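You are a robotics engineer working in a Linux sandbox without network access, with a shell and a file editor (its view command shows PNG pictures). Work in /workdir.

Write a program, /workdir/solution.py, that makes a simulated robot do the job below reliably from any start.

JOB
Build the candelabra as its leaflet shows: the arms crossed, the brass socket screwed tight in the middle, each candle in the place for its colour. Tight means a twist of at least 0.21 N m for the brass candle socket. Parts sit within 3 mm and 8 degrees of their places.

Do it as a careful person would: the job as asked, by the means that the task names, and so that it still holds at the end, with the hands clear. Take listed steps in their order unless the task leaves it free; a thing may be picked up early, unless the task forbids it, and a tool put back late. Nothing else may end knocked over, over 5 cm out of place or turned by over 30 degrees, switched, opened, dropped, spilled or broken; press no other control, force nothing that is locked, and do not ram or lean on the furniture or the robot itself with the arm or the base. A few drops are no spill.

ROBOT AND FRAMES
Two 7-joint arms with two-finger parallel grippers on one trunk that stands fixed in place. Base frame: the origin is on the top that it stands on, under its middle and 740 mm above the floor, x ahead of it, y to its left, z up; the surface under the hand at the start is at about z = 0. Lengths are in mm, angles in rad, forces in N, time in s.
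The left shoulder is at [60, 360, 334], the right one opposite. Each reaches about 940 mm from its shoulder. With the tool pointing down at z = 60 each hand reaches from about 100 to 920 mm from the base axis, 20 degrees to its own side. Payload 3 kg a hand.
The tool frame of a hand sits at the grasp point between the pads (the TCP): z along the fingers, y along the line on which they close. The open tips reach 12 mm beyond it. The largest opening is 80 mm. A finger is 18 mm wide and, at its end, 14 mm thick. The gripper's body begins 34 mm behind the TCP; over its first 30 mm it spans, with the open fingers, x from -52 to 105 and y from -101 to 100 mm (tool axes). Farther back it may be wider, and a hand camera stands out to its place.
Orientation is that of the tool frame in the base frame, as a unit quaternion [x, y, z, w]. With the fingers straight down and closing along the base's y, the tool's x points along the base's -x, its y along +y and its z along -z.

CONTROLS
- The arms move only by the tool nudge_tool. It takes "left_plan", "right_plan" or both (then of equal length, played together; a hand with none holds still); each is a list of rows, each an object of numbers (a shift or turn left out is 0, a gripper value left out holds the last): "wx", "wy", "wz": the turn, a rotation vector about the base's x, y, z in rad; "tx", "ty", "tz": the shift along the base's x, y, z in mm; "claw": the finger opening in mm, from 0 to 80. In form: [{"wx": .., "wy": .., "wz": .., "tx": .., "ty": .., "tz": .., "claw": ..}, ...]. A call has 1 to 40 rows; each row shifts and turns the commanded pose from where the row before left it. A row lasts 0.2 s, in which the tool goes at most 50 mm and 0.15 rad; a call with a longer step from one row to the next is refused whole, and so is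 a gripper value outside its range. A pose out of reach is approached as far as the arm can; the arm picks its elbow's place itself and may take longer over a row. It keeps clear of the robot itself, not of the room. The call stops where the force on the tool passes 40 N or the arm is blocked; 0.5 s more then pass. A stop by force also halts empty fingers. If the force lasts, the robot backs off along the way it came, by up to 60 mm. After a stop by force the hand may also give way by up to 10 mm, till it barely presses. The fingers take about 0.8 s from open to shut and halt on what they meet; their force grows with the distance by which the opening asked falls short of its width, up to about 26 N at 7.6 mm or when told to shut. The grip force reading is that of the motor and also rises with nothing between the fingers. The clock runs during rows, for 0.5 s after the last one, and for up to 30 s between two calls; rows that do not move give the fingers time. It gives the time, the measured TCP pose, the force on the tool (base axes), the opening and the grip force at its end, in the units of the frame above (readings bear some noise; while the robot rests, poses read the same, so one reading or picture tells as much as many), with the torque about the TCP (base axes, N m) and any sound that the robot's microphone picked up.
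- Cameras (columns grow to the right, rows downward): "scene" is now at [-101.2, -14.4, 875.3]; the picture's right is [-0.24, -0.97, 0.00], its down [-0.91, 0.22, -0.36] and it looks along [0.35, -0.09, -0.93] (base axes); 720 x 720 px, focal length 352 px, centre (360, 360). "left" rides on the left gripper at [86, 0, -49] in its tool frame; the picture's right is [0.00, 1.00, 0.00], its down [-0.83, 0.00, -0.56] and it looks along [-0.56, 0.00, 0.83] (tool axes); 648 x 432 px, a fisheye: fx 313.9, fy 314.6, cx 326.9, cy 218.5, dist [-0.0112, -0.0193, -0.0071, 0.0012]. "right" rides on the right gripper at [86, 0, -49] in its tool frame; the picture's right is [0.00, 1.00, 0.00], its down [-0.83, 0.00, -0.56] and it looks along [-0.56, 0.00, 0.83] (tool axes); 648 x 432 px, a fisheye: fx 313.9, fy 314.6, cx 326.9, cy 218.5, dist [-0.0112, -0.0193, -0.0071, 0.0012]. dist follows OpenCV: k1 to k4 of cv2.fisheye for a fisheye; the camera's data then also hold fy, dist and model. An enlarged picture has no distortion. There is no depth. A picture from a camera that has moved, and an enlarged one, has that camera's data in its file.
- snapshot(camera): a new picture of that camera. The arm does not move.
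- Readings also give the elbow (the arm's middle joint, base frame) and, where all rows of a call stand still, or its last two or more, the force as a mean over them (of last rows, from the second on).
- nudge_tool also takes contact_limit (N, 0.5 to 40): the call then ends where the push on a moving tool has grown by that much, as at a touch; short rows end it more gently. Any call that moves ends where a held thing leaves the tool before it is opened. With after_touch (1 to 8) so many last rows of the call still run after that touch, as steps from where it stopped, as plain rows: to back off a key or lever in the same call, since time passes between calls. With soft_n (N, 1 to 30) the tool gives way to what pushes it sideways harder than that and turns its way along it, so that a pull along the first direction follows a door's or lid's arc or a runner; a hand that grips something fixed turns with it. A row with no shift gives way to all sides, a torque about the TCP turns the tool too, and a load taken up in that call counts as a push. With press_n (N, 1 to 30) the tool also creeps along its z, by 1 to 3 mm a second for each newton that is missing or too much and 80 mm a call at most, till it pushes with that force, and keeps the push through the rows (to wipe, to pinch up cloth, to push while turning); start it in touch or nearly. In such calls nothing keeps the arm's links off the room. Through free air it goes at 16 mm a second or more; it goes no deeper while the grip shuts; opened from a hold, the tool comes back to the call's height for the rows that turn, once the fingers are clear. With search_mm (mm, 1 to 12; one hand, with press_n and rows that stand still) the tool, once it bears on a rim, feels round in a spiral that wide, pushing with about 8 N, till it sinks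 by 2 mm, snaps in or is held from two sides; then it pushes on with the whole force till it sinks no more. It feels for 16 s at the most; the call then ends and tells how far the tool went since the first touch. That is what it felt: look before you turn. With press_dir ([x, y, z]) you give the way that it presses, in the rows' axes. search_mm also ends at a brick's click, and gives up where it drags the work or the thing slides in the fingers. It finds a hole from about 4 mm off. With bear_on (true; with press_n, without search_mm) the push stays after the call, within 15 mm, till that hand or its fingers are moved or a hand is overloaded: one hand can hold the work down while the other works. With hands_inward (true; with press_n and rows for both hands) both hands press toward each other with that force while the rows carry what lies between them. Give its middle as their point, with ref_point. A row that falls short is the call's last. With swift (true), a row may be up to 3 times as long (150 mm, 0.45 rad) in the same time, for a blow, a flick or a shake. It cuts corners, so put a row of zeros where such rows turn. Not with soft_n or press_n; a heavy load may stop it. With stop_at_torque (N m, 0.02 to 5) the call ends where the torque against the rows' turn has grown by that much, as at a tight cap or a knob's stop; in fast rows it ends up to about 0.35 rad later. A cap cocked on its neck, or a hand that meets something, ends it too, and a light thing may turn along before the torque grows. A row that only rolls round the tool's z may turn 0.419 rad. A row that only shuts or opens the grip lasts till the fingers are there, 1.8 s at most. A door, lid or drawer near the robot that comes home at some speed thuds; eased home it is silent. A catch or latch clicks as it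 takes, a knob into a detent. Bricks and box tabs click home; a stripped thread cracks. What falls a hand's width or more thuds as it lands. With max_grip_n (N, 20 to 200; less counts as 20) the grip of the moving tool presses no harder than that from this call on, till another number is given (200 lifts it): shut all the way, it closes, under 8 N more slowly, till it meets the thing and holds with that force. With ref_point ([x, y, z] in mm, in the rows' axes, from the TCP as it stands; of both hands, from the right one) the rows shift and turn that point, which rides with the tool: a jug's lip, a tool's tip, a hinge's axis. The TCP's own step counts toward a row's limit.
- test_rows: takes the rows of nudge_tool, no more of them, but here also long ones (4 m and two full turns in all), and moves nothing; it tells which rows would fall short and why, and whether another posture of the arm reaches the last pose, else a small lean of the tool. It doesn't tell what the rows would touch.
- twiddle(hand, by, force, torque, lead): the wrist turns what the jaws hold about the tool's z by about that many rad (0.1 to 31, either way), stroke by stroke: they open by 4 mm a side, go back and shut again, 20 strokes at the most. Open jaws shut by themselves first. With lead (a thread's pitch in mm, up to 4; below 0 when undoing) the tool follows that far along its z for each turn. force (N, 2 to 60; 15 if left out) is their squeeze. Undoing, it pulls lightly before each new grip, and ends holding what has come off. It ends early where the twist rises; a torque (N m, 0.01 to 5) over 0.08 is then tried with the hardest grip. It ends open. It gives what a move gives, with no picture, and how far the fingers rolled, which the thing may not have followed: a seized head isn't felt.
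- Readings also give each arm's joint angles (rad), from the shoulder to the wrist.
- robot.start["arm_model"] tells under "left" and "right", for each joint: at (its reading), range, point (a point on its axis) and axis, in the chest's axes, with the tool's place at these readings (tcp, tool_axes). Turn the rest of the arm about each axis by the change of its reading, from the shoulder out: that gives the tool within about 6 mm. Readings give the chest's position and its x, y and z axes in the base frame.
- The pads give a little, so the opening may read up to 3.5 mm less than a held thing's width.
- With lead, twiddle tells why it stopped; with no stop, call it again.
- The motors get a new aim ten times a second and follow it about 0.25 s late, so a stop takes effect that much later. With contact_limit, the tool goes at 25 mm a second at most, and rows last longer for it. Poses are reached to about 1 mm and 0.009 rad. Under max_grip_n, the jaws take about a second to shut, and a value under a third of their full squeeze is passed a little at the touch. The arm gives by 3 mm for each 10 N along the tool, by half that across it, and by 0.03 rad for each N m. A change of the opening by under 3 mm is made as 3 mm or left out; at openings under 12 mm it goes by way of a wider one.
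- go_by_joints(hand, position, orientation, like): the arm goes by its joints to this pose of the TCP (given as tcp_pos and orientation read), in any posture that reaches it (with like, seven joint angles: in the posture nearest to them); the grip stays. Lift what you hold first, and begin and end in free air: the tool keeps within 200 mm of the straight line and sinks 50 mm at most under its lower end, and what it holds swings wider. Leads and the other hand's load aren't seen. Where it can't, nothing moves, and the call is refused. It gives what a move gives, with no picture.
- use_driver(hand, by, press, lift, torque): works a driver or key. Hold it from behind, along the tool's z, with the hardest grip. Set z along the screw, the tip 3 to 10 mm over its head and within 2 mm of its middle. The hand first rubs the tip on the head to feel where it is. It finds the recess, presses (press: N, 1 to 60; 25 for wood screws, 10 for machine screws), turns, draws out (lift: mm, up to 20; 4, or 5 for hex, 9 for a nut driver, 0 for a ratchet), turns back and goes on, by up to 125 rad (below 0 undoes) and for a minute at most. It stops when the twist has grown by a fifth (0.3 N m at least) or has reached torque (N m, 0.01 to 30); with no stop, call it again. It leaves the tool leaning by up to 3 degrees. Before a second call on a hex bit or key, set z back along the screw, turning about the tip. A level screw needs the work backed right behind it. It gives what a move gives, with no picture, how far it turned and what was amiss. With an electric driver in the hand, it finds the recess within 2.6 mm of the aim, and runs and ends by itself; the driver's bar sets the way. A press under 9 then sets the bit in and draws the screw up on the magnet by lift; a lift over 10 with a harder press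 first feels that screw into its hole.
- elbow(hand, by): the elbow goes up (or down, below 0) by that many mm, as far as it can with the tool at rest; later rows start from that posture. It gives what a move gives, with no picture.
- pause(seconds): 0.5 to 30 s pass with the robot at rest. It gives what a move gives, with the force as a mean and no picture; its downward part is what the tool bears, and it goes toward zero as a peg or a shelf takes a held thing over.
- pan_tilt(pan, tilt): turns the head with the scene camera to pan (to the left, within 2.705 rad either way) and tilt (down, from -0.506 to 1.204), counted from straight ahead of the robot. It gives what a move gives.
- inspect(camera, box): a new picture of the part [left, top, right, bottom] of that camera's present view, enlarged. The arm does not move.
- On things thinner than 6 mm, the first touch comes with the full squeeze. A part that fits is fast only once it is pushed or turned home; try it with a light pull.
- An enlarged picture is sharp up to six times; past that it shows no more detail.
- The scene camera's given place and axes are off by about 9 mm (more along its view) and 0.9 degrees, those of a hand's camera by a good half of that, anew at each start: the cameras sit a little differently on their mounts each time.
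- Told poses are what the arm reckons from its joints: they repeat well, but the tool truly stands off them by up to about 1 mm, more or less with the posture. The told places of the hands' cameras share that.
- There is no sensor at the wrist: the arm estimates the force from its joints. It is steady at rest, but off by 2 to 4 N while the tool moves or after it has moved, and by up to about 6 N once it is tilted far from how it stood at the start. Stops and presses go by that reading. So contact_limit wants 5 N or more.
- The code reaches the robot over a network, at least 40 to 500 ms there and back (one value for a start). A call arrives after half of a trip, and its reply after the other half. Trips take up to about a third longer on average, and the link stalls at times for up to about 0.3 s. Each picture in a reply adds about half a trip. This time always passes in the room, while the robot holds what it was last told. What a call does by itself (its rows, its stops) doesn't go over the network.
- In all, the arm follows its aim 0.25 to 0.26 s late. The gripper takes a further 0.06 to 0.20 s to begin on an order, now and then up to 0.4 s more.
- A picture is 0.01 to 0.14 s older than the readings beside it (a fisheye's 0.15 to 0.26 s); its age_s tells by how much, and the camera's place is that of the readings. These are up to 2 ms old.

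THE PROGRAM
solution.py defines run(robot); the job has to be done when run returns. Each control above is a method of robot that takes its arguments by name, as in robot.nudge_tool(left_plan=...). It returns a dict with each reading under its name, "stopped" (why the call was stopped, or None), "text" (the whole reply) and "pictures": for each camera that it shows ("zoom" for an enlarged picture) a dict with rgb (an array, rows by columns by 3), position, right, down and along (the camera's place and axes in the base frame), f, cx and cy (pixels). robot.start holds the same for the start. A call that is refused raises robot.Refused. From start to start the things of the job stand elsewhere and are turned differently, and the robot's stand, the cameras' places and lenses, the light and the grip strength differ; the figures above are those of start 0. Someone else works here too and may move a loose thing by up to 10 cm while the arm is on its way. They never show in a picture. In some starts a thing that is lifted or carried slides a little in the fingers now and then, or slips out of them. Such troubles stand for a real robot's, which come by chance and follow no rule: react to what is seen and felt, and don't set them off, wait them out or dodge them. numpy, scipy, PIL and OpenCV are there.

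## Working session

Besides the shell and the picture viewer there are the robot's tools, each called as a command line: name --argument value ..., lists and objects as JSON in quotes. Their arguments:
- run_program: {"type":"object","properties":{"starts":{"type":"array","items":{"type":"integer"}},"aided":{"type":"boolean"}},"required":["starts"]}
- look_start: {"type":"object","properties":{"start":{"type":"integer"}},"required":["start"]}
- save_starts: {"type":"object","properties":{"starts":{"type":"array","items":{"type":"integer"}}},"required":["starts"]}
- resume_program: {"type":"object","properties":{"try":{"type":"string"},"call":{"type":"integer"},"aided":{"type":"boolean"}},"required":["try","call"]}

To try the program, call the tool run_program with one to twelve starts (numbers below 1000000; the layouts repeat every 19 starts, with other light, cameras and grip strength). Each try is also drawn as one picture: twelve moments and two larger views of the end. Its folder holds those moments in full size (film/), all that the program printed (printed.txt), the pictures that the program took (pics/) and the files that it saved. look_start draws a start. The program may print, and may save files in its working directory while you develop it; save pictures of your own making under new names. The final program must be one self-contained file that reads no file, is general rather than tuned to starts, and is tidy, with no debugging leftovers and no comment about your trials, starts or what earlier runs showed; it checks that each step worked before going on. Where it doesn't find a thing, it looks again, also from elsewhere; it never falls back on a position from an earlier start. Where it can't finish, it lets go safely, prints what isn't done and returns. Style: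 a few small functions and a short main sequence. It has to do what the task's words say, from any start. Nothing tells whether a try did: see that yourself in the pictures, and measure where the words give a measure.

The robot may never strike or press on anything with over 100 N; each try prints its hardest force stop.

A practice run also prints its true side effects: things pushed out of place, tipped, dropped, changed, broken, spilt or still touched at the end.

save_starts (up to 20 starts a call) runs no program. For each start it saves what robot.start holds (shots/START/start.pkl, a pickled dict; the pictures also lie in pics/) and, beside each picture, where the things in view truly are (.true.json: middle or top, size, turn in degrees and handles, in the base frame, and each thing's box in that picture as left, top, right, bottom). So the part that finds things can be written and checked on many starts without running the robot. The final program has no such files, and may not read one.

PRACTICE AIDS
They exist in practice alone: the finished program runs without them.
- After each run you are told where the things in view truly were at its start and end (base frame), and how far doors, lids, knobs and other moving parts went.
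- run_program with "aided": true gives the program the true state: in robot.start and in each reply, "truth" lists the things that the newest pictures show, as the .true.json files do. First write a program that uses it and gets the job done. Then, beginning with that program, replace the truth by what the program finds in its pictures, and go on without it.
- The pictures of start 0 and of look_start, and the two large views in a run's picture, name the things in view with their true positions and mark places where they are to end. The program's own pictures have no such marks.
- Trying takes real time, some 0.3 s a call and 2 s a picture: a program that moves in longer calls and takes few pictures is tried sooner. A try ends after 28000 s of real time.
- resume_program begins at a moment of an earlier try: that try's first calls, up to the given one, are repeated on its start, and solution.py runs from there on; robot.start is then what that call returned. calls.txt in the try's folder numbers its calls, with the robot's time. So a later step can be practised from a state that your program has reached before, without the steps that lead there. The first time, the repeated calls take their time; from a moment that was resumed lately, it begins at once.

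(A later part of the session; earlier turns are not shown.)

```bash
cd /workdir; cat src/f_parts* src/g_cell*
```

```text
# ---------------------------------------------------------------- the parts and the leaflet's steps

@dataclass(eq=False)
class Kind:
    name: str
    shape: object
    balls: np.ndarray
    height: float
    width: float        # between the fingers
    grip: float         # height on the part of the pads' middle
    tint: tuple         # shares of red, green and blue
    keyed: bool = False
    ends: tuple = ()    # where a long part can be held besides


@dataclass(eq=False)
class Part:
    kind: Kind
    frame: np.ndarray
    seat: object = None
    vetted: bool = False    # known to stay in easy reach

    def balls(self):
        return placed(self.frame, self.kind.balls)

    def lies(self):
        return bool(lean_of(self.frame) > 0.6)

    def on_side(self):
        return bool(0.6 < lean_of(self.frame) < 2.6)

    def stubby(self):
        """Tells whether it lies and fits between the fingers lengthwise too."""
        return self.on_side() and not self.kind.ends

    def hooks(self):
        return self.kind is PAN and not self.lies()

    def opening(self):
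        return np.hypot(self.kind.width, self.kind.height * self.stubby()) + 16

    def middle(self):
        return carry(self.frame, (0, 0, self.kind.height / 2))


@dataclass(eq=False)
class Seat:
    """A part's place in the frame of the foot, and the peg or cup that takes it."""
    kind: Kind
    place: np.ndarray
    peg: object
    level: float        # height of the place over the peg's origin
    entry: float        # height of the peg's top over the place
    drop: float = 0.0   # how far the part has to slide by itself, since the peg would meet the palm
    thread: float = 0.0  # how far it has to be screwed down
    arm: object = None  # the seat of the arm that carries this one


SILVER, BRASS, WOOD = (0.34, 0.33, 0.33), (0.44, 0.365, 0.195), (0.48, 0.29, 0.23)


def post(low, high, radius, count):
    return chain((0, 0, low), (0, 0, high), radius, count)


def arm_kind(name, reach):
    ends = [(x, 0, z, radius) for x in (-reach, reach) for z, radius in ((4, 13), (19, 6))]
    balls = np.vstack([chain((-reach, 0, 4), (reach, 0, 4), 7, reach // 6), ends, [(0, 0, 2, 14)]])
    return Kind(name, arm_shape(reach), balls, 9, 28, 11, SILVER, True, ((-reach, 0, 4), (reach, 0, 4)))


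def candle_kind(colour, tint):
    return Kind(colour + ' candle', TAPER, post(8, 86, 11, 8), 90, 21, 67, tint, ends=((0, 0, 15), (0, 0, 67)))


FOOT = Kind('foot', Compound((BASE, 0), (STEM, 0)),
            np.vstack([post(35, 128, 6.5, 13), [(0, 0, 5, 26)], np.insert(ring(38, 0)[0][::6], 3, 19, 1)]), 134, 9, 106, SILVER, True)
LONG_BEAD = Kind('long bead', bead_shape(10.55, 12.95, 34), post(10, 24, 14, 3), 34, 26, 21, WOOD)
ROUND_BEAD = Kind('round bead', bead_shape(10.12, 16.41, 26), post(13, 13, 17, 1), 26, 33, 15, WOOD)
ARMS = LONG_ARM, SHORT_ARM = arm_kind('long arm', 100), arm_kind('short arm', 68)
COLLAR = Kind('brass collar', RING, post(6, 6, 13.5, 1), 12, 24, 11, BRASS)
PAN = Kind('drip pan', DISH, np.insert(ring(15, 3)[0][::8], 3, 10, 1), 9, 46, 11, SILVER)
BRASS_SOCKET = Kind('brass socket', socket_shape(15, 11.85), post(10, 29, 17, 3), 40, 30, 26, BRASS)
SILVER_SOCKET = Kind('silver socket', socket_shape(13.75, 11.85), post(10, 29, 16, 3), 40, 27.5, 26, SILVER)
CANDLES = RED, CREAM, ORANGE = (candle_kind('red', (0.6, 0.2, 0.2)), candle_kind('cream', (0.36, 0.34, 0.3)),
                                candle_kind('orange', (0.58, 0.29, 0.13)))
RACK = Kind('rack', Block(230, 48, 0, 26), np.vstack([chain((-104, y, 13), (104, y, 13), 16, 13) for y in (-12, 12)]), 26, 48, 13, (0.4, 0.33, 0.27), True)


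def rests(kind):
    """The poses about the origin in which a kind of part can rest on the table."""
    rolls = [(0, 0)] + [(np.pi / 2, kind.width / 2)] * (kind not in (FOOT, RACK))
    rolls += [(np.pi, kind.height)] * (kind in (PAN, BRASS_SOCKET, SILVER_SOCKET)) + [(2.18, 16.6)] * (kind in ARMS)
    return [pose((0, np.sin(roll) * kind.height / 2, level), about(0, roll)) for roll, level in rolls]


def leaflet_steps():
    """The seats in the leaflet's order. The long arm lies along x and the short one along y."""
    steps, z, palm = [], 29.9, 33
    for kind in (LONG_BEAD, LONG_ARM, ROUND_BEAD, SHORT_ARM, COLLAR, PAN, BRASS_SOCKET):
        place = upright((0, 0, z), np.pi / 2 * (kind is SHORT_ARM))
        drop = max(FOOT.height - z - kind.grip - palm, 0)
        steps.append(Seat(kind, place, FOOT.shape, z, FOOT.height - z, drop, 5 * (kind is BRASS_SOCKET)))
        z += 3 if kind is PAN else kind.height
    ends = [(arm, arm.place @ pose((x, 0, 0))) for arm, reach in ((steps[1], 100), (steps[3], 68)) for x in (reach, -reach)]
    steps += [Seat(PAN, raised(end, 9), ARM_END, 9, 16, arm=arm) for arm, end in ends]
    steps += [Seat(SILVER_SOCKET, raised(end, 12), Compound((DISH, 0), (PIN, 0)), 3, 13, arm=arm) for arm, end in ends]
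    cups = [(RED, steps[6]), (CREAM, steps[-2]), (CREAM, steps[-1]), (ORANGE, steps[-4]), (ORANGE, steps[-3])]
    return steps + [Seat(kind, raised(cup.place, 18), cup.kind.shape, 18, 22, arm=cup.arm) for kind, cup in cups]


STEPS = leaflet_steps()
KINDS = list(dict.fromkeys([FOOT, RACK] + [seat.kind for seat in STEPS]))
# ---------------------------------------------------------------- planning moves

HEADINGS = np.arange(24) * np.pi / 12
TILTS = (0, 0.25, 0.5, 0.6, -0.25, -0.5, -0.7, -0.9, -1.05)
SKEWS = np.add.outer((0, np.pi), (-0.5, -0.25, 0, 0.25, 0.5)).ravel()
HOVER = 50
NOTHING = np.zeros((0, 4))


class Cell:
    """The two hands and what is known to stand on the table."""

    def __init__(self, robot):
        self.hands = [Hand(robot, side) for side in SIDES]
        self.troubles = (Setback, robot.Refused)
        self.room = np.vstack([TRUNK, chain((560, -760, 150), (560, 760, 150), 150, 28), (600 + FAR, 0, 0, FAR)])
        self.parts, self.handled, self.views = [], None, []
        self.setbacks, self.site_ready = 0, False
        self.tried, self.failed = [], []    # tool poses of this attempt at a step, and of those that went wrong

    @property
    def foot(self):
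        return next((part for part in self.parts if part.kind is FOOT), None)

    def put_foot(self, frame):
        """Notes where the foot stands, with all that is seated on it."""
        change = upright(frame[:3, 3] * (1, 1, 0), yaw_of(frame)) @ inv(self.foot.frame)
        for part in self.built():
            part.frame = change @ part.frame

    def put_seat(self, seat, at):
        """Notes where a seat is found: its arm turns on the stem, and the foot moves by the rest."""
        if seat.arm:
            stem = pose(self.foot.frame[:3, 3])
            angle = bearing(at - stem[:3, 3]) - bearing(self.place(seat)[:3, 3] - stem[:3, 3])
            for part in self.parts:
                if part.seat and seat.arm in (part.seat, part.seat.arm):
                    part.frame = rolled(stem, angle) @ inv(stem) @ part.frame
        self.put_foot(shifted(self.foot.frame, at - self.place(seat)[:3, 3]))

    def built(self):
        return [part for part in self.parts if part.seat or part.kind is FOOT]

    def seated(self, seat):
        return next((part for part in self.parts if part.seat is seat), None)

    def place(self, seat):
        """Where a seat is now. The arms have some play on the stem."""
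        arm = seat.arm and self.seated(seat.arm)
        return (arm.frame @ inv(seat.arm.place) if arm else self.foot.frame) @ seat.place

    def loose(self, kind):
        return [part for part in self.parts if part.kind is kind and not part.seat]

    def missing(self):
        needed = Counter([FOOT, RACK] + [seat.kind for seat in STEPS])
        return list((needed - Counter(part.kind for part in self.parts)).elements())

    def floor(self):
        """The height over which the hands are clear of the things that have not been found."""
        return max((kind.height + 15 for kind in self.missing()), default=0)

    def held(self):
        return next((hand.part for hand in self.hands if hand.part), None)

    def ready_first(self):
        return sorted(self.hands, key=Hand.parked)

    def other(self, hand):
        return self.hands[hand is self.hands[0]]

    def things(self, *without):
        """The balls of the room and of the parts on the table."""
        return np.vstack([self.room] + [part.balls() for part in self.parts if part not in without])

    def obstacles(self, hand, *without):
        """What stands in a hand's way while the other arm is parked."""
        return np.vstack([self.things(hand.part, *without), self.other(hand).body(PARKED)])


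def find_way(cell, hand, q, after=None):
    """A clear way to a posture: from where the arm is, or from the pick of a move with its part in the fingers."""
    part = after.part if after else hand.part
    load = np.vstack([fingers(part.kind.width), placed(inv(after.grasp), part.kind.balls)]) if after else hand.load()
    obstacles = np.vstack([cell.things(part, cell.other(hand).part), cell.other(hand).body()])
    way = route(hand.side, after.pick if after else hand.joints, q, obstacles, cell.floor(), load, hand.trail)
    if way is not None and len(way) > 2:
        hand.trail = [*hand.trail[-10:], *way]
    return way


def travel(cell, hand, q, goal=None):
    """Takes an arm to a posture by a clear way."""
    way, hand.hover = find_way(cell, hand, q), 0
    if way is None:
        raise Setback('no clear way for the %s arm' % hand.side)
    for n in range(1, len(way)):
        hand.swing(way[n - 1], way[n], goal if n == len(way) - 1 else None)
    hand.hover = hand.aim[2, 3]


def park(cell, hand):
    if not hand.parked():
        travel(cell, hand, PARKED)


def visit(cell, hand, tool):
    """Takes a hand to a pose in free air, if it can get there."""
    obstacles = np.vstack([TABLE, cell.obstacles(hand)])
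    q, strain = posture(hand.side, tool, obstacles, hand.joints)
    if strain > 3 or clearance(placed(tool, np.vstack([PALM, hand.load()])), obstacles) < 15:
        return False
    park(cell, cell.other(hand))
    if not hand.reaches(tool) or find_way(cell, hand, q) is None:
        return False
    travel(cell, hand, q, tool)
    hand.rest()
    return True


def lookouts(cell, point):
    """Takes the hands in turn to poses over a point of the candelabra; a held part is kept out of the line of sight."""
    height = max(part.balls()[:, 2].max() for part in cell.built()) + 55
    for aside, hand, off in product((-35, 0) if cell.held() else (0, 30, -30), cell.ready_first(), (0.8, -0.8, 0, 1.6, -1.6, 2.2, -2.2)):
        if visit(cell, hand, pose((*point[:2], height), pointing(hand.heading_to(point) + off)) @ pose((aside, 0, 0))):
            yield hand


class Reach:
    """Rates tool poses that a hand comes down to from a hover, among given obstacles."""

    def __init__(self, cell, hand, obstacles, gap, hover, touched=TABLE):
        self.cell, self.hand, self.obstacles, self.hover = cell, hand, obstacles, hover
        self.body, self.touched, self.known = np.vstack([PALM, fingers(gap)]), touched, {}

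    def __call__(self, tool):
        if label(tool) not in self.known:
            self.known[label(tool)] = self.rate(tool)
        return self.known[label(tool)]

    def rate(self, tool):
        """The cost of a tool pose, and the posture for the hover."""
        side, way = self.hand.side, np.array([raised(tool, z) for z in np.linspace(0, self.hover, 4)])
        room = clearance(placed(way, self.body), self.obstacles).min()
        if min(room, clearance(placed(tool, PALM), self.touched)) < 3:
            return np.inf, None
        obstacles = np.vstack([TABLE, self.obstacles])
        low, low_strain = posture(side, tool, obstacles)
        high, high_strain = (None, np.inf) if low is None else posture(side, way[-1], obstacles, low)
        if high is None or abs(high - low).max() > 0.9:
            return np.inf, None
        cost = max(low_strain, high_strain) + 0.12 * max(25 - room, 0) + 1.2 * (np.pi - lean_of(tool))
        cost += 3 * sum(norm((tool - past)[:2, 3]) < 25 and norm((tool - past)[:3, :3]) < 0.6 for past in self.cell.failed)
        return cost + 0.05 * abs(high - self.hand.joints).max(), high


def around(point, heading, tilt):
    """The tool pose with the pads' middle at a point, or as low over it as the table lets the finger tips go."""
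    x, y, z = point
    return pose((x, y, max(z, 9 * (np.cos(tilt) + abs(np.sin(tilt))) + 1.8)), pointing(heading, tilt)) @ pose((0, 0, -3))


def grasps(part, tilts):
    """Tool poses that hold a part by its sides, or a stubby one by its ends."""
    kind, axis = part.kind, bearing(part.frame[:, 2])
    if kind is FOOT:
        headings = yaw_of(part.frame) + HEADINGS[::6]
    elif kind.keyed:
        headings = yaw_of(part.frame) + SKEWS
    else:
        headings = axis + HEADINGS[::12] if part.on_side() else HEADINGS
    handles = list(product([carry(part.frame, (0, 0, kind.grip))], headings))
    handles += list(product([part.middle() + (0, 0, 5)], axis + HEADINGS[6::12])) * part.stubby()
    return [around(point, heading, tilt) for (point, heading), tilt in product(handles, tilts)]


def handholds(part):
    """Tool poses by which a part can be towed: a long one by its middle or an end, another by its near side.

    An upright pan is hooked with one of the open fingers."""
    if part.kind.ends:
        ends = carry(part.frame, part.kind.ends)
        return [around(*choice) for choice in product([*ends, part.middle()], bearing(ends[1] - ends[0]) + SKEWS, TILTS)]
    tools = [around(part.middle() - about(2, heading)[:, 0] * 0.23 * part.kind.width * np.sign(tilt), heading, tilt)
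             for heading, tilt in product(HEADINGS, TILTS)]
    if part.hooks():
        return [raised(tool, 1.7) @ pose((0, side * (part.opening() / 2 + 7), 0)) for tool, side in product(tools, (-1, 1))]
    return tools


def poses_of(kind, frame):
    """The poses in which a part fills the same place."""
    return [rolled(frame, yaw) for yaw in ((0, np.pi) if kind.keyed else HEADINGS)]


def seat_reach(cell, hand, seat):
    obstacles = cell.obstacles(hand)
    beside = obstacles[norm(obstacles[:, :2] - cell.place(seat)[:2, 3], axis=1) > 17]
    return Reach(cell, hand, beside, seat.kind.width + 12, seat.entry - seat.drop + 75)


def seat_cost(cell, hand, seat):
    reach = seat_reach(cell, hand, seat)
    return min(reach(tool)[0] for tool in grasps(Part(seat.kind, raised(cell.place(seat), seat.drop)), [0]))


@dataclass(eq=False)
class Move:
    cost: float
    hand: Hand
    part: Part
    grasp: np.ndarray       # the tool in the frame of the part
    pick: np.ndarray        # posture over the part
    goal: np.ndarray        # the part's pose when it is let go
    put: np.ndarray         # posture over the goal

    def stops(self):
        ends = ([] if self.hand.part else [(self.part.frame, self.pick)]) + [(self.goal, self.put)]
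        return [tool for frame, q in ends for tool in (frame @ self.grasp, forward(self.hand.side, q)[0])]


def picks(cell, hand, part, tools, extra=NOTHING):
    """Those of the tool poses in which an empty hand can get hold of a part: cost, grasp and the posture over it."""
    obstacles, found = np.vstack([cell.obstacles(hand, part), extra]), []
    reach = Reach(cell, hand, obstacles, part.opening(), HOVER, np.vstack([TABLE, part.balls()]))
    for tool in tools:
        cost, over = reach(tool)
        if over is not None:
            sight = chain((raised(tool, HOVER) @ hand.camera)[:3, 3], tool[:3, 3], 7, 12)[:9]
            grasp = inv(part.frame) @ tool
            found.append((cost + 3 * (clearance(sight, obstacles) < 0) + 1.5 * abs(grasp[2, 1]) + 0.4 * hand.parked(), grasp, over))
    return found


def pick_cost(cell, part, tilts, hands, extra=NOTHING):
    return min((cost for hand in hands for cost, _, _ in picks(cell, hand, part, grasps(part, tilts), extra)), default=np.inf)


def holds(cell, hand, part, tilts):
    """The picks of a part; while a part is held, only that hold."""
    if hand.part is part:
        return [(0, inv(hand.hold), hand.joints)]
    return [] if cell.held() else picks(cell, hand, part, grasps(part, tilts))


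def moves(part, ways, goals, put):
    """The moves that join one of the ways to hold a part with one of its goals."""
    for (cost, grasp, over_part), goal in product(ways, goals):
        tool = goal @ grasp
        put_cost, over_goal = put(tool) if abs(tool[2, 1]) < 0.2 and tool[2, 2] < 0 else (np.inf, None)
        if over_goal is not None:
            yield Move(cost + put_cost + 0.15 * abs(over_goal - over_part).max(), put.hand, part, grasp, over_part, goal, over_goal)


def cheapest(cell, found):
    """The cheapest move that the robot can make, or None. The hand that it does not need is parked."""
    barred = set()
    for move in sorted(found, key=lambda move: move.cost):
        if label(move.pick) not in barred:
            park(cell, cell.other(move.hand))
            if all(map(move.hand.reaches, move.stops())):
                if find_way(cell, move.hand, move.pick) is not None and find_way(cell, move.hand, move.put, move) is not None:
                    return move
                barred.add(label(move.pick))


def plan_seating(cell, seat):
    """The best way to take a part straight from above and seat it, or None."""
    goals = poses_of(seat.kind, raised(cell.place(seat), seat.drop))
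    found = []
    for hand in cell.hands:
        put = seat_reach(cell, hand, seat)
        for part in cell.loose(seat.kind):
            if not part.lies():
                found += moves(part, holds(cell, hand, part, [0]), goals, put)
    return cheapest(cell, found)


def plan_stroke(cell, socket):
    """The best long clockwise turn that a hand can give the socket, or None."""
    found = []
    for hand in cell.hands:
        reach = table_reach(cell, hand, socket)
        for cost, grasp, over in picks(cell, hand, socket, grasps(socket, [0])):
            q = over
            for angle in HEADINGS[1:12]:
                before, (more, q) = q, reach(rolled(socket.frame, -angle) @ grasp)
                if q is None or abs(q - before).max() > 0.6:
                    break
                cost = max(cost, more)
                found.append(Move(cost + 8 / angle, hand, socket, grasp, over, rolled(socket.frame, -angle), q))
    return cheapest(cell, found)


def finished(foot, seats=STEPS):
    """The balls of the candelabra on a foot."""
    return np.vstack([placed(foot, FOOT.balls)] + [placed(foot @ seat.place, seat.kind.balls) for seat in seats])


def hemmed_in(cell, part, hands):
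    """Tells whether none of the hands could take a part straight from above once the candelabra has grown."""
    seats = STEPS[:max(n for n, seat in enumerate(STEPS) if seat.kind is part.kind)]
    return part.lies() or pick_cost(cell, part, [0], hands, finished(cell.foot.frame, seats)) > 4


def rehearse(cell, foot):
    """How hard it is to reach all seats, and the candles in the rack, with the foot in this pose."""
    trial, cost = copy(cell), 0
    trial.parts = [part for part in cell.parts if part.kind in (RACK, *CANDLES)]
    if clearance(finished(foot), trial.things()) < 12:
        return np.inf
    trial.parts.append(Part(FOOT, foot))
    if any(hemmed_in(trial, part, cell.hands) for kind in CANDLES for part in trial.loose(kind)):
        return np.inf
    for seat in STEPS:
        cost = max(cost, min(seat_cost(trial, hand, seat) for hand in cell.hands))
        trial.parts.append(Part(seat.kind, trial.place(seat), seat))
    return cost


def free_spots(cell, part, obstacles):
    """A few places on the table with much room around them, the nearer the better."""
    spots = grid((200, 400), 20) + (370, 0)
    obstacles = obstacles[obstacles[:, 2] - obstacles[:, 3] < 250]
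    gaps, way = cdist(spots, obstacles[:, :2]) - obstacles[:, 3], norm(spots - part.frame[:2, 3], axis=1)
    size = (norm(part.kind.balls[:, :2], axis=1) + part.kind.balls[:, 3]).max()
    tall = obstacles[:, 2] + obstacles[:, 3] > 55
    merit = np.minimum(gaps.min(1) - size, 40) + np.minimum(gaps[:, tall].min(1), 220 if part is cell.foot else 130) / 2
    merit -= 0.03 * way + 0.5 * np.maximum(300 - cdist(spots, [(60, 360), (60, -360)]).min(1), 0)
    for _ in range(12):
        best = merit.argmax()
        yield np.r_[spots[best], 0]
        merit[norm(spots - spots[best], axis=1) < 70] = -np.inf


def table_reach(cell, hand, part):
    return Reach(cell, hand, cell.obstacles(hand, part), part.opening(), HOVER)


def landings(part, spot):
    """The poses over a spot in which a part may be let go on its way to standing.

    The hand that has turned a part cannot come as low as the table, so the part may have to fall a little."""
    if not part.lies() or part.on_side():
        poses = [pose(spot + (0, 0, part.lies() * max(25 - part.kind.grip, 0)))]
    else:
        poses = [pose(spot + (0, 0, 57), about(0, 1.35) @ about(2, spin)) for spin in HEADINGS]
    return [rolled(frame, yaw) for frame in poses for yaw in HEADINGS]


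def stands_up(cell, part, limit):
    """Tells whether a hand can stand a lying part up on the spot at less than this cost."""
    goals = landings(part, part.middle() * (1, 1, 0))
    return any(move.cost < limit for hand in cell.hands
               for move in moves(part, picks(cell, hand, part, grasps(part, TILTS)), goals, table_reach(cell, hand, part)))


def plan_setting_aside(cell, part, suits):
    """The best way to stand a part on a free spot, one that suits if there is any, or None.

    A lying part that cannot be stood up as it lies is laid down where it can be."""
    kind = part.kind
    ways = {hand: holds(cell, hand, part, TILTS) for hand in cell.hands}
    obstacles = np.vstack([cell.things(*cell.built()) if part is cell.foot else cell.things(part)]
                          + [finished(cell.foot.frame, STEPS[:4])] * (part is not cell.foot))
    spots = list(free_spots(cell, part, obstacles)) * any(ways.values())
    for choosy, lying, spot in product((True, False), sorted({False, part.lies()}), spots):
        laid = shifted(part.frame, spot - part.middle() * (1, 1, 0))
        goals = [rolled(laid, yaw) for yaw in HEADINGS[::2]] if lying else landings(part, spot)
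        goals = [goal for goal in goals if clearance(placed(goal, kind.balls), obstacles) > 8]
        if goals and (not choosy or suits(upright(spot))):
            goals = [goal for goal in goals if not lying or stands_up(cell, Part(kind, goal), 7 if choosy else 10)]
            move = cheapest(cell, [move for hand in cell.hands for move in moves(part, ways[hand], goals, table_reach(cell, hand, part))])
            if move:
                return move


def plan_sliding(cell, part, tools, goals):
    """The best way to move the fingers level from one of the tool poses, as far as to one of the goals, or None."""
    def direct(move):
        way = np.linspace(part.frame, move.goal, 7) @ move.grasp
        body = placed(way, np.vstack([PALM, fingers(part.opening())]))
        return abs(move.put - move.pick).max() < 0.7 and clearance(body, cell.things(part)).min() > 0

    return cheapest(cell, filter(direct, [move for hand in cell.hands for move in moves(
        part, picks(cell, hand, part, tools), goals, table_reach(cell, hand, part))]))


def plan_towing(cell, part):
    """The best way to slide a part to where it is easy to take, or None."""
    def passable(by):
        way = placed(np.linspace(part.frame, shifted(part.frame, by), 12), part.kind.balls)
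        gaps, aside = clearance(way, cell.things(part)), abs(way[..., 1]).max(1)
        return by.any() and (part.middle() + by)[0] > 150 and aside[-1] < max(aside[0] + 1, 410) and gaps.min() > min(gaps[0] - 2, 2)

    goals = [shifted(part.frame, by) for by in filter(passable, grid((140, 140, 0), 70))]
    trial = copy(cell)
    trial.parts = [other for other in cell.parts if other is not part]
    costs = [pick_cost(trial, Part(part.kind, goal), TILTS[::2], cell.hands) for goal in goals]
    for limit in (3, 4.5):
        move = plan_sliding(cell, part, handholds(part), [goal for goal, cost in zip(goals, costs) if cost < limit])
        if move:
            return move
```

```bash
cd /workdir; cat src/h_work*
```

```text
# ---------------------------------------------------------------- handling the parts

LEAD = 1.25     # of the thread
TWIST = 0.26    # N m


def measure(shape, frame, view, reach, slack, yaws=(0,), step=0.7):
    """Fits a shape near the frame where it is expected. Reach is how far to search along each axis."""
    frames = [pose(frame[:3, 3], about(2, yaw) @ frame[:3, :3]) for yaw in yaws]
    return fit(shape, frames, view, grid(reach, step), slack, blur_mm=0.6 * step)


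def close_up(hand, kind, frame, radius=42):
    return hand.look(carry(frame, (0, 0, max(kind.height - 30, kind.height / 2))), radius)


def locate(cell, hand, part):
    """Looks closely at a part and corrects its pose."""
    kind, turns = part.kind, part.kind.keyed or part.on_side()
    view = close_up(hand, kind, part.frame)
    view.cover = np.vstack([NOTHING] + [other.balls() for other in cell.parts if other is not part])
    frame, seen = measure(kind.shape, part.frame, view, (5, 5, 6) if part.seat else (13, 13, 0),
                          (3, 3, 3 if part.seat else 0.5, 0, 0, 0.1 * turns), (-0.08, 0, 0.08) if turns else (0,))
    if seen < (0.4 if kind is PAN else 0.3):
        raise Setback('the %s is not where it was' % kind.name)
    part.frame = frame


def approach(cell, move):
    """Brings the open fingers around a part."""
    hand, part = move.hand, move.part
    cell.handled, cell.tried = part, [part.frame @ move.grasp, move.goal @ move.grasp]
    if abs(hand.gap - part.opening()) > 3:
        hand.jaws(part.opening())
    travel(cell, hand, move.pick, raised(part.frame @ move.grasp, HOVER))
    hand.rest()
    if part.kind.shape:
        locate(cell, hand, part)
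    tool = part.frame @ move.grasp
    if hand.glide(raised(tool, 22)):
        hand.probe(22, 5, 10)
    if norm((hand.tool - tool)[:3, 3]) > 3.5:
        raise Setback('the fingers did not get around the ' + part.kind.name)


def grip(hand, kind, span):
    hand.jaws(0)
    if not (-5.5 < hand.gap + 1 - span < 3.5 if kind.shape else hand.gap > 4):
        hand.jaws(span + 16)
        raise Setback('the fingers missed the ' + kind.name)


def seize(cell, move):
    hand, part = move.hand, move.part
    approach(cell, move)
    grip(hand, part.kind, part.kind.height if abs(move.grasp[2, 1]) > 0.7 else part.kind.width)
    hand.part, hand.hold, hand.span = part, inv(hand.tool) @ part.frame, hand.gap


def take(cell, move):
    """Lifts a part, unless it is held already. It is put back if there is no way out with it."""
    hand = move.hand
    if not hand.part:
        seize(cell, move)
        hand.glide(raised(hand.aim, 45), 12)
        if find_way(cell, hand, move.put) is None:
            hand.probe(45, 5, 8)
            let_go(hand)
            raise Setback('no way out with the ' + move.part.kind.name)


def measure_hold(hand):
    """Finds how the held part sits in the fingers, where it may have slid, leant or turned."""
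    kind, axes, pivot = hand.part.kind, hand.tool[:3, :3], pose((0, 0, 3))
    view, fits = hand.look(carry(hand.tool @ hand.hold, (0, 0, kind.height / 2)), 34), []
    offsets = (grid((3, 2, 5), 0.7) + (0, 0, 2)) @ axes.T
    for yaw in sorted(grid([0.28 * kind.keyed], 0.035)[:, 0], key=abs):
        leans = (0, -0.03, 0.03, -0.07, 0.07, -0.12, 0.12) if kind.keyed else (0, -0.12, 0.12)
        frames = [hand.tool @ pivot @ pose(axes=turn((0, lean, yaw))) @ inv(pivot) @ hand.hold for lean in leans]
        fits.append(fit(kind.shape, frames, view, offsets, (2, 2, 2, 0.01, 0.05, 0.05 * kind.keyed), axes))
    frame, seen = max(fits, key=lambda result: result[1])
    if seen < 0.22:
        raise Setback('the %s does not sit well in the fingers' % kind.name)
    hand.hold = inv(hand.tool) @ frame


def measure_peg(cell, hand, seat, yaw):
    """Looks at the peg from two heights and at the held part. Gives the part's place."""
    peg, top = raised(cell.place(seat), -seat.level), carry(cell.place(seat), (0, 0, seat.entry))
    on_stem = seat.peg is FOOT.shape
    stack = np.vstack([NOTHING] + [part.balls() for part in cell.parts if part.seat and on_stem])
    hand.rest(0.8)
    if seat.kind.keyed:
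        measure_hold(hand)
    far = hand.look(top - (0, 0, 75), 80) if on_stem else hand.look(top - (0, 0, 10), 40)
    far.cover = np.vstack([stack, placed(hand.tool, hand.load())])
    slack = (2, 2, 0.6, 0.002, 0.002, 0.05 * on_stem)
    found, seen = measure(seat.peg, peg, far, (11, 11, 0), slack)
    if seen < 0.25:
        raise Setback('the place for the %s is not where it was' % seat.kind.name)
    shift = (found - peg)[:3, 3] * (1, 1, 0)
    hand.glide(upright(top + shift + (0, 0, 28), yaw) @ inv(hand.hold), rest=3)
    measure_hold(hand)
    near = hand.look(top + shift - (0, 0, 8), 18 if on_stem else 28)
    near.cover = stack[stack[:, 2] < 105]
    found, seen = refine(seat.peg, found, [far, near], slack)
    tip = carry(found, (0, 0, seat.level + seat.entry))
    return upright(tip - (0, 0, seat.entry), yaw + difference(peg, found)[5])


def let_go(hand):
    part, hand.part = hand.part, None
    part.frame = hand.tool @ hand.hold
    hand.jaws(part.opening() - 4)


def lower(cell, hand, seat, yaw):
    """Brings the held part down on its peg. Tells whether it went on."""
    place = measure_peg(cell, hand, seat, yaw)
    if not seat.kind.keyed:
        place = upright(place[:3, 3], yaw_of(hand.tool @ hand.hold))
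    hand.glide(raised(place, seat.entry + 7) @ inv(hand.hold), 12)
    hand.probe(seat.entry - seat.drop - seat.thread + 6.5, 2.5, 9 if seat.arm else 14)
    home = place[2, 3] + seat.drop + seat.thread + 3
    if (hand.tool @ hand.hold)[2, 3] > home:
        hand.feel_in(8)
        place = hand.tool @ hand.hold
    cell.put_seat(seat, place[:3, 3])
    return (hand.tool @ hand.hold)[2, 3] < home


def sighted(hand, kind, place):
    """The pose of a part that is seen to sit in a place, or None."""
    reach, yaws = ((2, 2, 5), np.linspace(-0.1, 0.1, 7)) if kind.keyed else ((4, 4, 5), [0])
    frame, seen = measure(kind.shape, place, close_up(hand, kind, place, 75 if kind.keyed else 42), reach,
                          (1, 1, 3, 0.03, 0.03, 0.1 * kind.keyed), yaws)
    miss = difference(place, frame)
    if seen > 0.25 and norm(miss[:2]) < 5 and abs(miss[2]) < 3.5 and abs(miss[3:]).max() < 0.14:
        return upright(place[:3, 3], yaw_of(frame))


def sits(cell, part, seat, above, *hands):
    """Tells by a picture whether a part sits so far above its seat; in doubt, looks from elsewhere too."""
    place = raised(cell.place(seat), above)
    for hand in concatenated(hands, islice(lookouts(cell, place[:3, 3]), 2)):
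        frame = sighted(hand, part.kind, place)
        if frame is not None:
            part.frame, part.seat = frame, seat
            return True
    return False


def put_on(cell, move, seat):
    hand, part = move.hand, move.part
    travel(cell, hand, move.put, raised(move.goal @ move.grasp, seat.entry - seat.drop + 75))
    for _ in range(4):
        if lower(cell, hand, seat, yaw_of(move.goal)):
            break
        hand.lift()
    else:
        raise Setback('the %s would not go on' % part.kind.name)
    let_go(hand)
    hand.glide(raised(hand.aim, seat.entry - seat.drop + 30), 15, rest=2)
    if not sits(cell, part, seat, seat.thread, hand):
        raise Setback('the %s is not in its place' % part.kind.name)


def bear_on(hand):
    """Grips the socket and bears down on it, so that the foot stays put."""
    grip(hand, BRASS_SOCKET, BRASS_SOCKET.width)
    hand.glide(raised(hand.aim, -4))


def stroke(hand, angle):
    """Turns the socket by an angle. Tells whether it went the whole way."""
    bear_on(hand)
    through = hand.glide(raised(rolled(hand.aim, angle), angle * LEAD / (2 * np.pi)), 12, stop_at_torque=TWIST)
    hand.jaws(BRASS_SOCKET.width + 12)
    return through


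def tighten(hand):
    """Turns the socket in small steps till it resists. Gives its twist: the drop in torque as the fingers open."""
    bear_on(hand)
    slack = hand.torque[2]
    for _ in range(14):
        hand.glide(rolled(hand.aim, -0.05))
        if hand.torque[2] - slack > TWIST + 0.04:
            break
    strained = hand.torque[2]
    hand.jaws(BRASS_SOCKET.width + 12)
    return strained - hand.torque[2]


def screw(cell, seat):
    """Screws the socket down till it is measured to be tight."""
    socket = cell.seated(seat)
    move = plan_stroke(cell, socket)
    if not move:
        raise Setback('no way to turn the brass socket')
    hand, angle = move.hand, difference(socket.frame, move.goal)[5]
    approach(cell, move)
    start, turned = raised(hand.aim, (cell.place(seat) - socket.frame)[2, 3] + 3), 0
    while turned < 45:
        hand.glide(start)
        turned -= angle
        if not stroke(hand, angle) or turned > 30:
            hand.glide(start)
            if tighten(hand) > TWIST:
                hand.glide(raised(hand.aim, 40), 15, rest=2)
                if sits(cell, socket, seat, 0, hand):
                    return
                break
    raise Setback('the brass socket is not down and tight')


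def slide(cell, move, opening):
    """Slides a part over the table with the fingers this far open, and forgets it: it may have turned or rolled."""
    approach(cell, move)
    move.hand.jaws(opening)
    if move.hand.gap < 4:
        move.hand.jaws(move.part.opening())
        raise Setback('the fingers missed the ' + move.part.kind.name)
    move.hand.glide(raised(move.goal @ move.grasp, 1), 5, contact_limit=15)
    move.hand.jaws(move.part.opening())
    move.hand.lift()
    cell.parts.remove(move.part)


def topple(cell, part):
    """Pushes over an arm or a pan that rests on its edge, with a finger against its top face."""
    tools = [around((*part.middle()[:2], 29), *choice) for choice in product(yaw_of(part.frame) + SKEWS, TILTS)]
    move = plan_sliding(cell, part, tools, [shifted(part.frame, -42 * unit(part.frame[:3, 2] * (1, 1, 0)))])
    if move:
        slide(cell, move, part.opening())
    return bool(move)


def tow(cell, part):
    """Pulls a part out of a corner."""
    move = plan_towing(cell, part)
    if move:
        slide(cell, move, part.opening() * part.hooks())
    return bool(move)


def relocate(cell, part, suits):
    """Carries a part to a free spot. One that is left to fall over there is forgotten."""
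    move = plan_setting_aside(cell, part, suits)
    if not move:
        return False
    hand, tool, inverted = move.hand, move.goal @ move.grasp, part.lies() and not part.on_side()
    take(cell, move)
    travel(cell, hand, move.put, raised(tool, HOVER))
    hand.glide(raised(tool, 12))
    hand.probe(13, 2.5, 8)
    if part is cell.foot:
        cell.put_foot(move.goal)
    let_go(hand)
    part.frame = move.goal if lean_of(move.goal) > 1 else upright(move.goal[:3, 3] * (1, 1, 0), yaw_of(move.goal))
    part.vetted = not part.lies()
    if inverted:
        cell.parts.remove(part)
    hand.lift()
    return True


def free(cell, part, suits):
    """Carries, tows or topples a part, whichever is safer where it is. Tells whether there was a way."""
    if cell.held() or part is cell.foot:
        return relocate(cell, part, suits)
    if part.kind in (*ARMS, PAN) and part.on_side():
        return topple(cell, part) or tow(cell, part)
    if pick_cost(cell, part, TILTS, cell.hands) > 5:
        return tow(cell, part) or relocate(cell, part, suits)
    return relocate(cell, part, suits) or tow(cell, part)


def set_aside(cell, part, suits=lambda frame: True):
    """Brings a part nearer to standing on a free spot, or else takes a neighbour out of its way. Tells whether it did."""
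    cell.handled = part
    if free(cell, part, suits):
        return True
    gaps = {other: clearance(other.balls(), part.balls()) for kind in KINDS[2:] for other in cell.loose(kind) if other is not part}
    near = [other for other in sorted(gaps, key=gaps.get) if gaps[other] < 90 and not cell.held()]
    part.vetted = not any(free(cell, other, lambda frame: norm(frame[:3, 3] - part.middle()) > 200) for other in near)
    return not part.vetted
```

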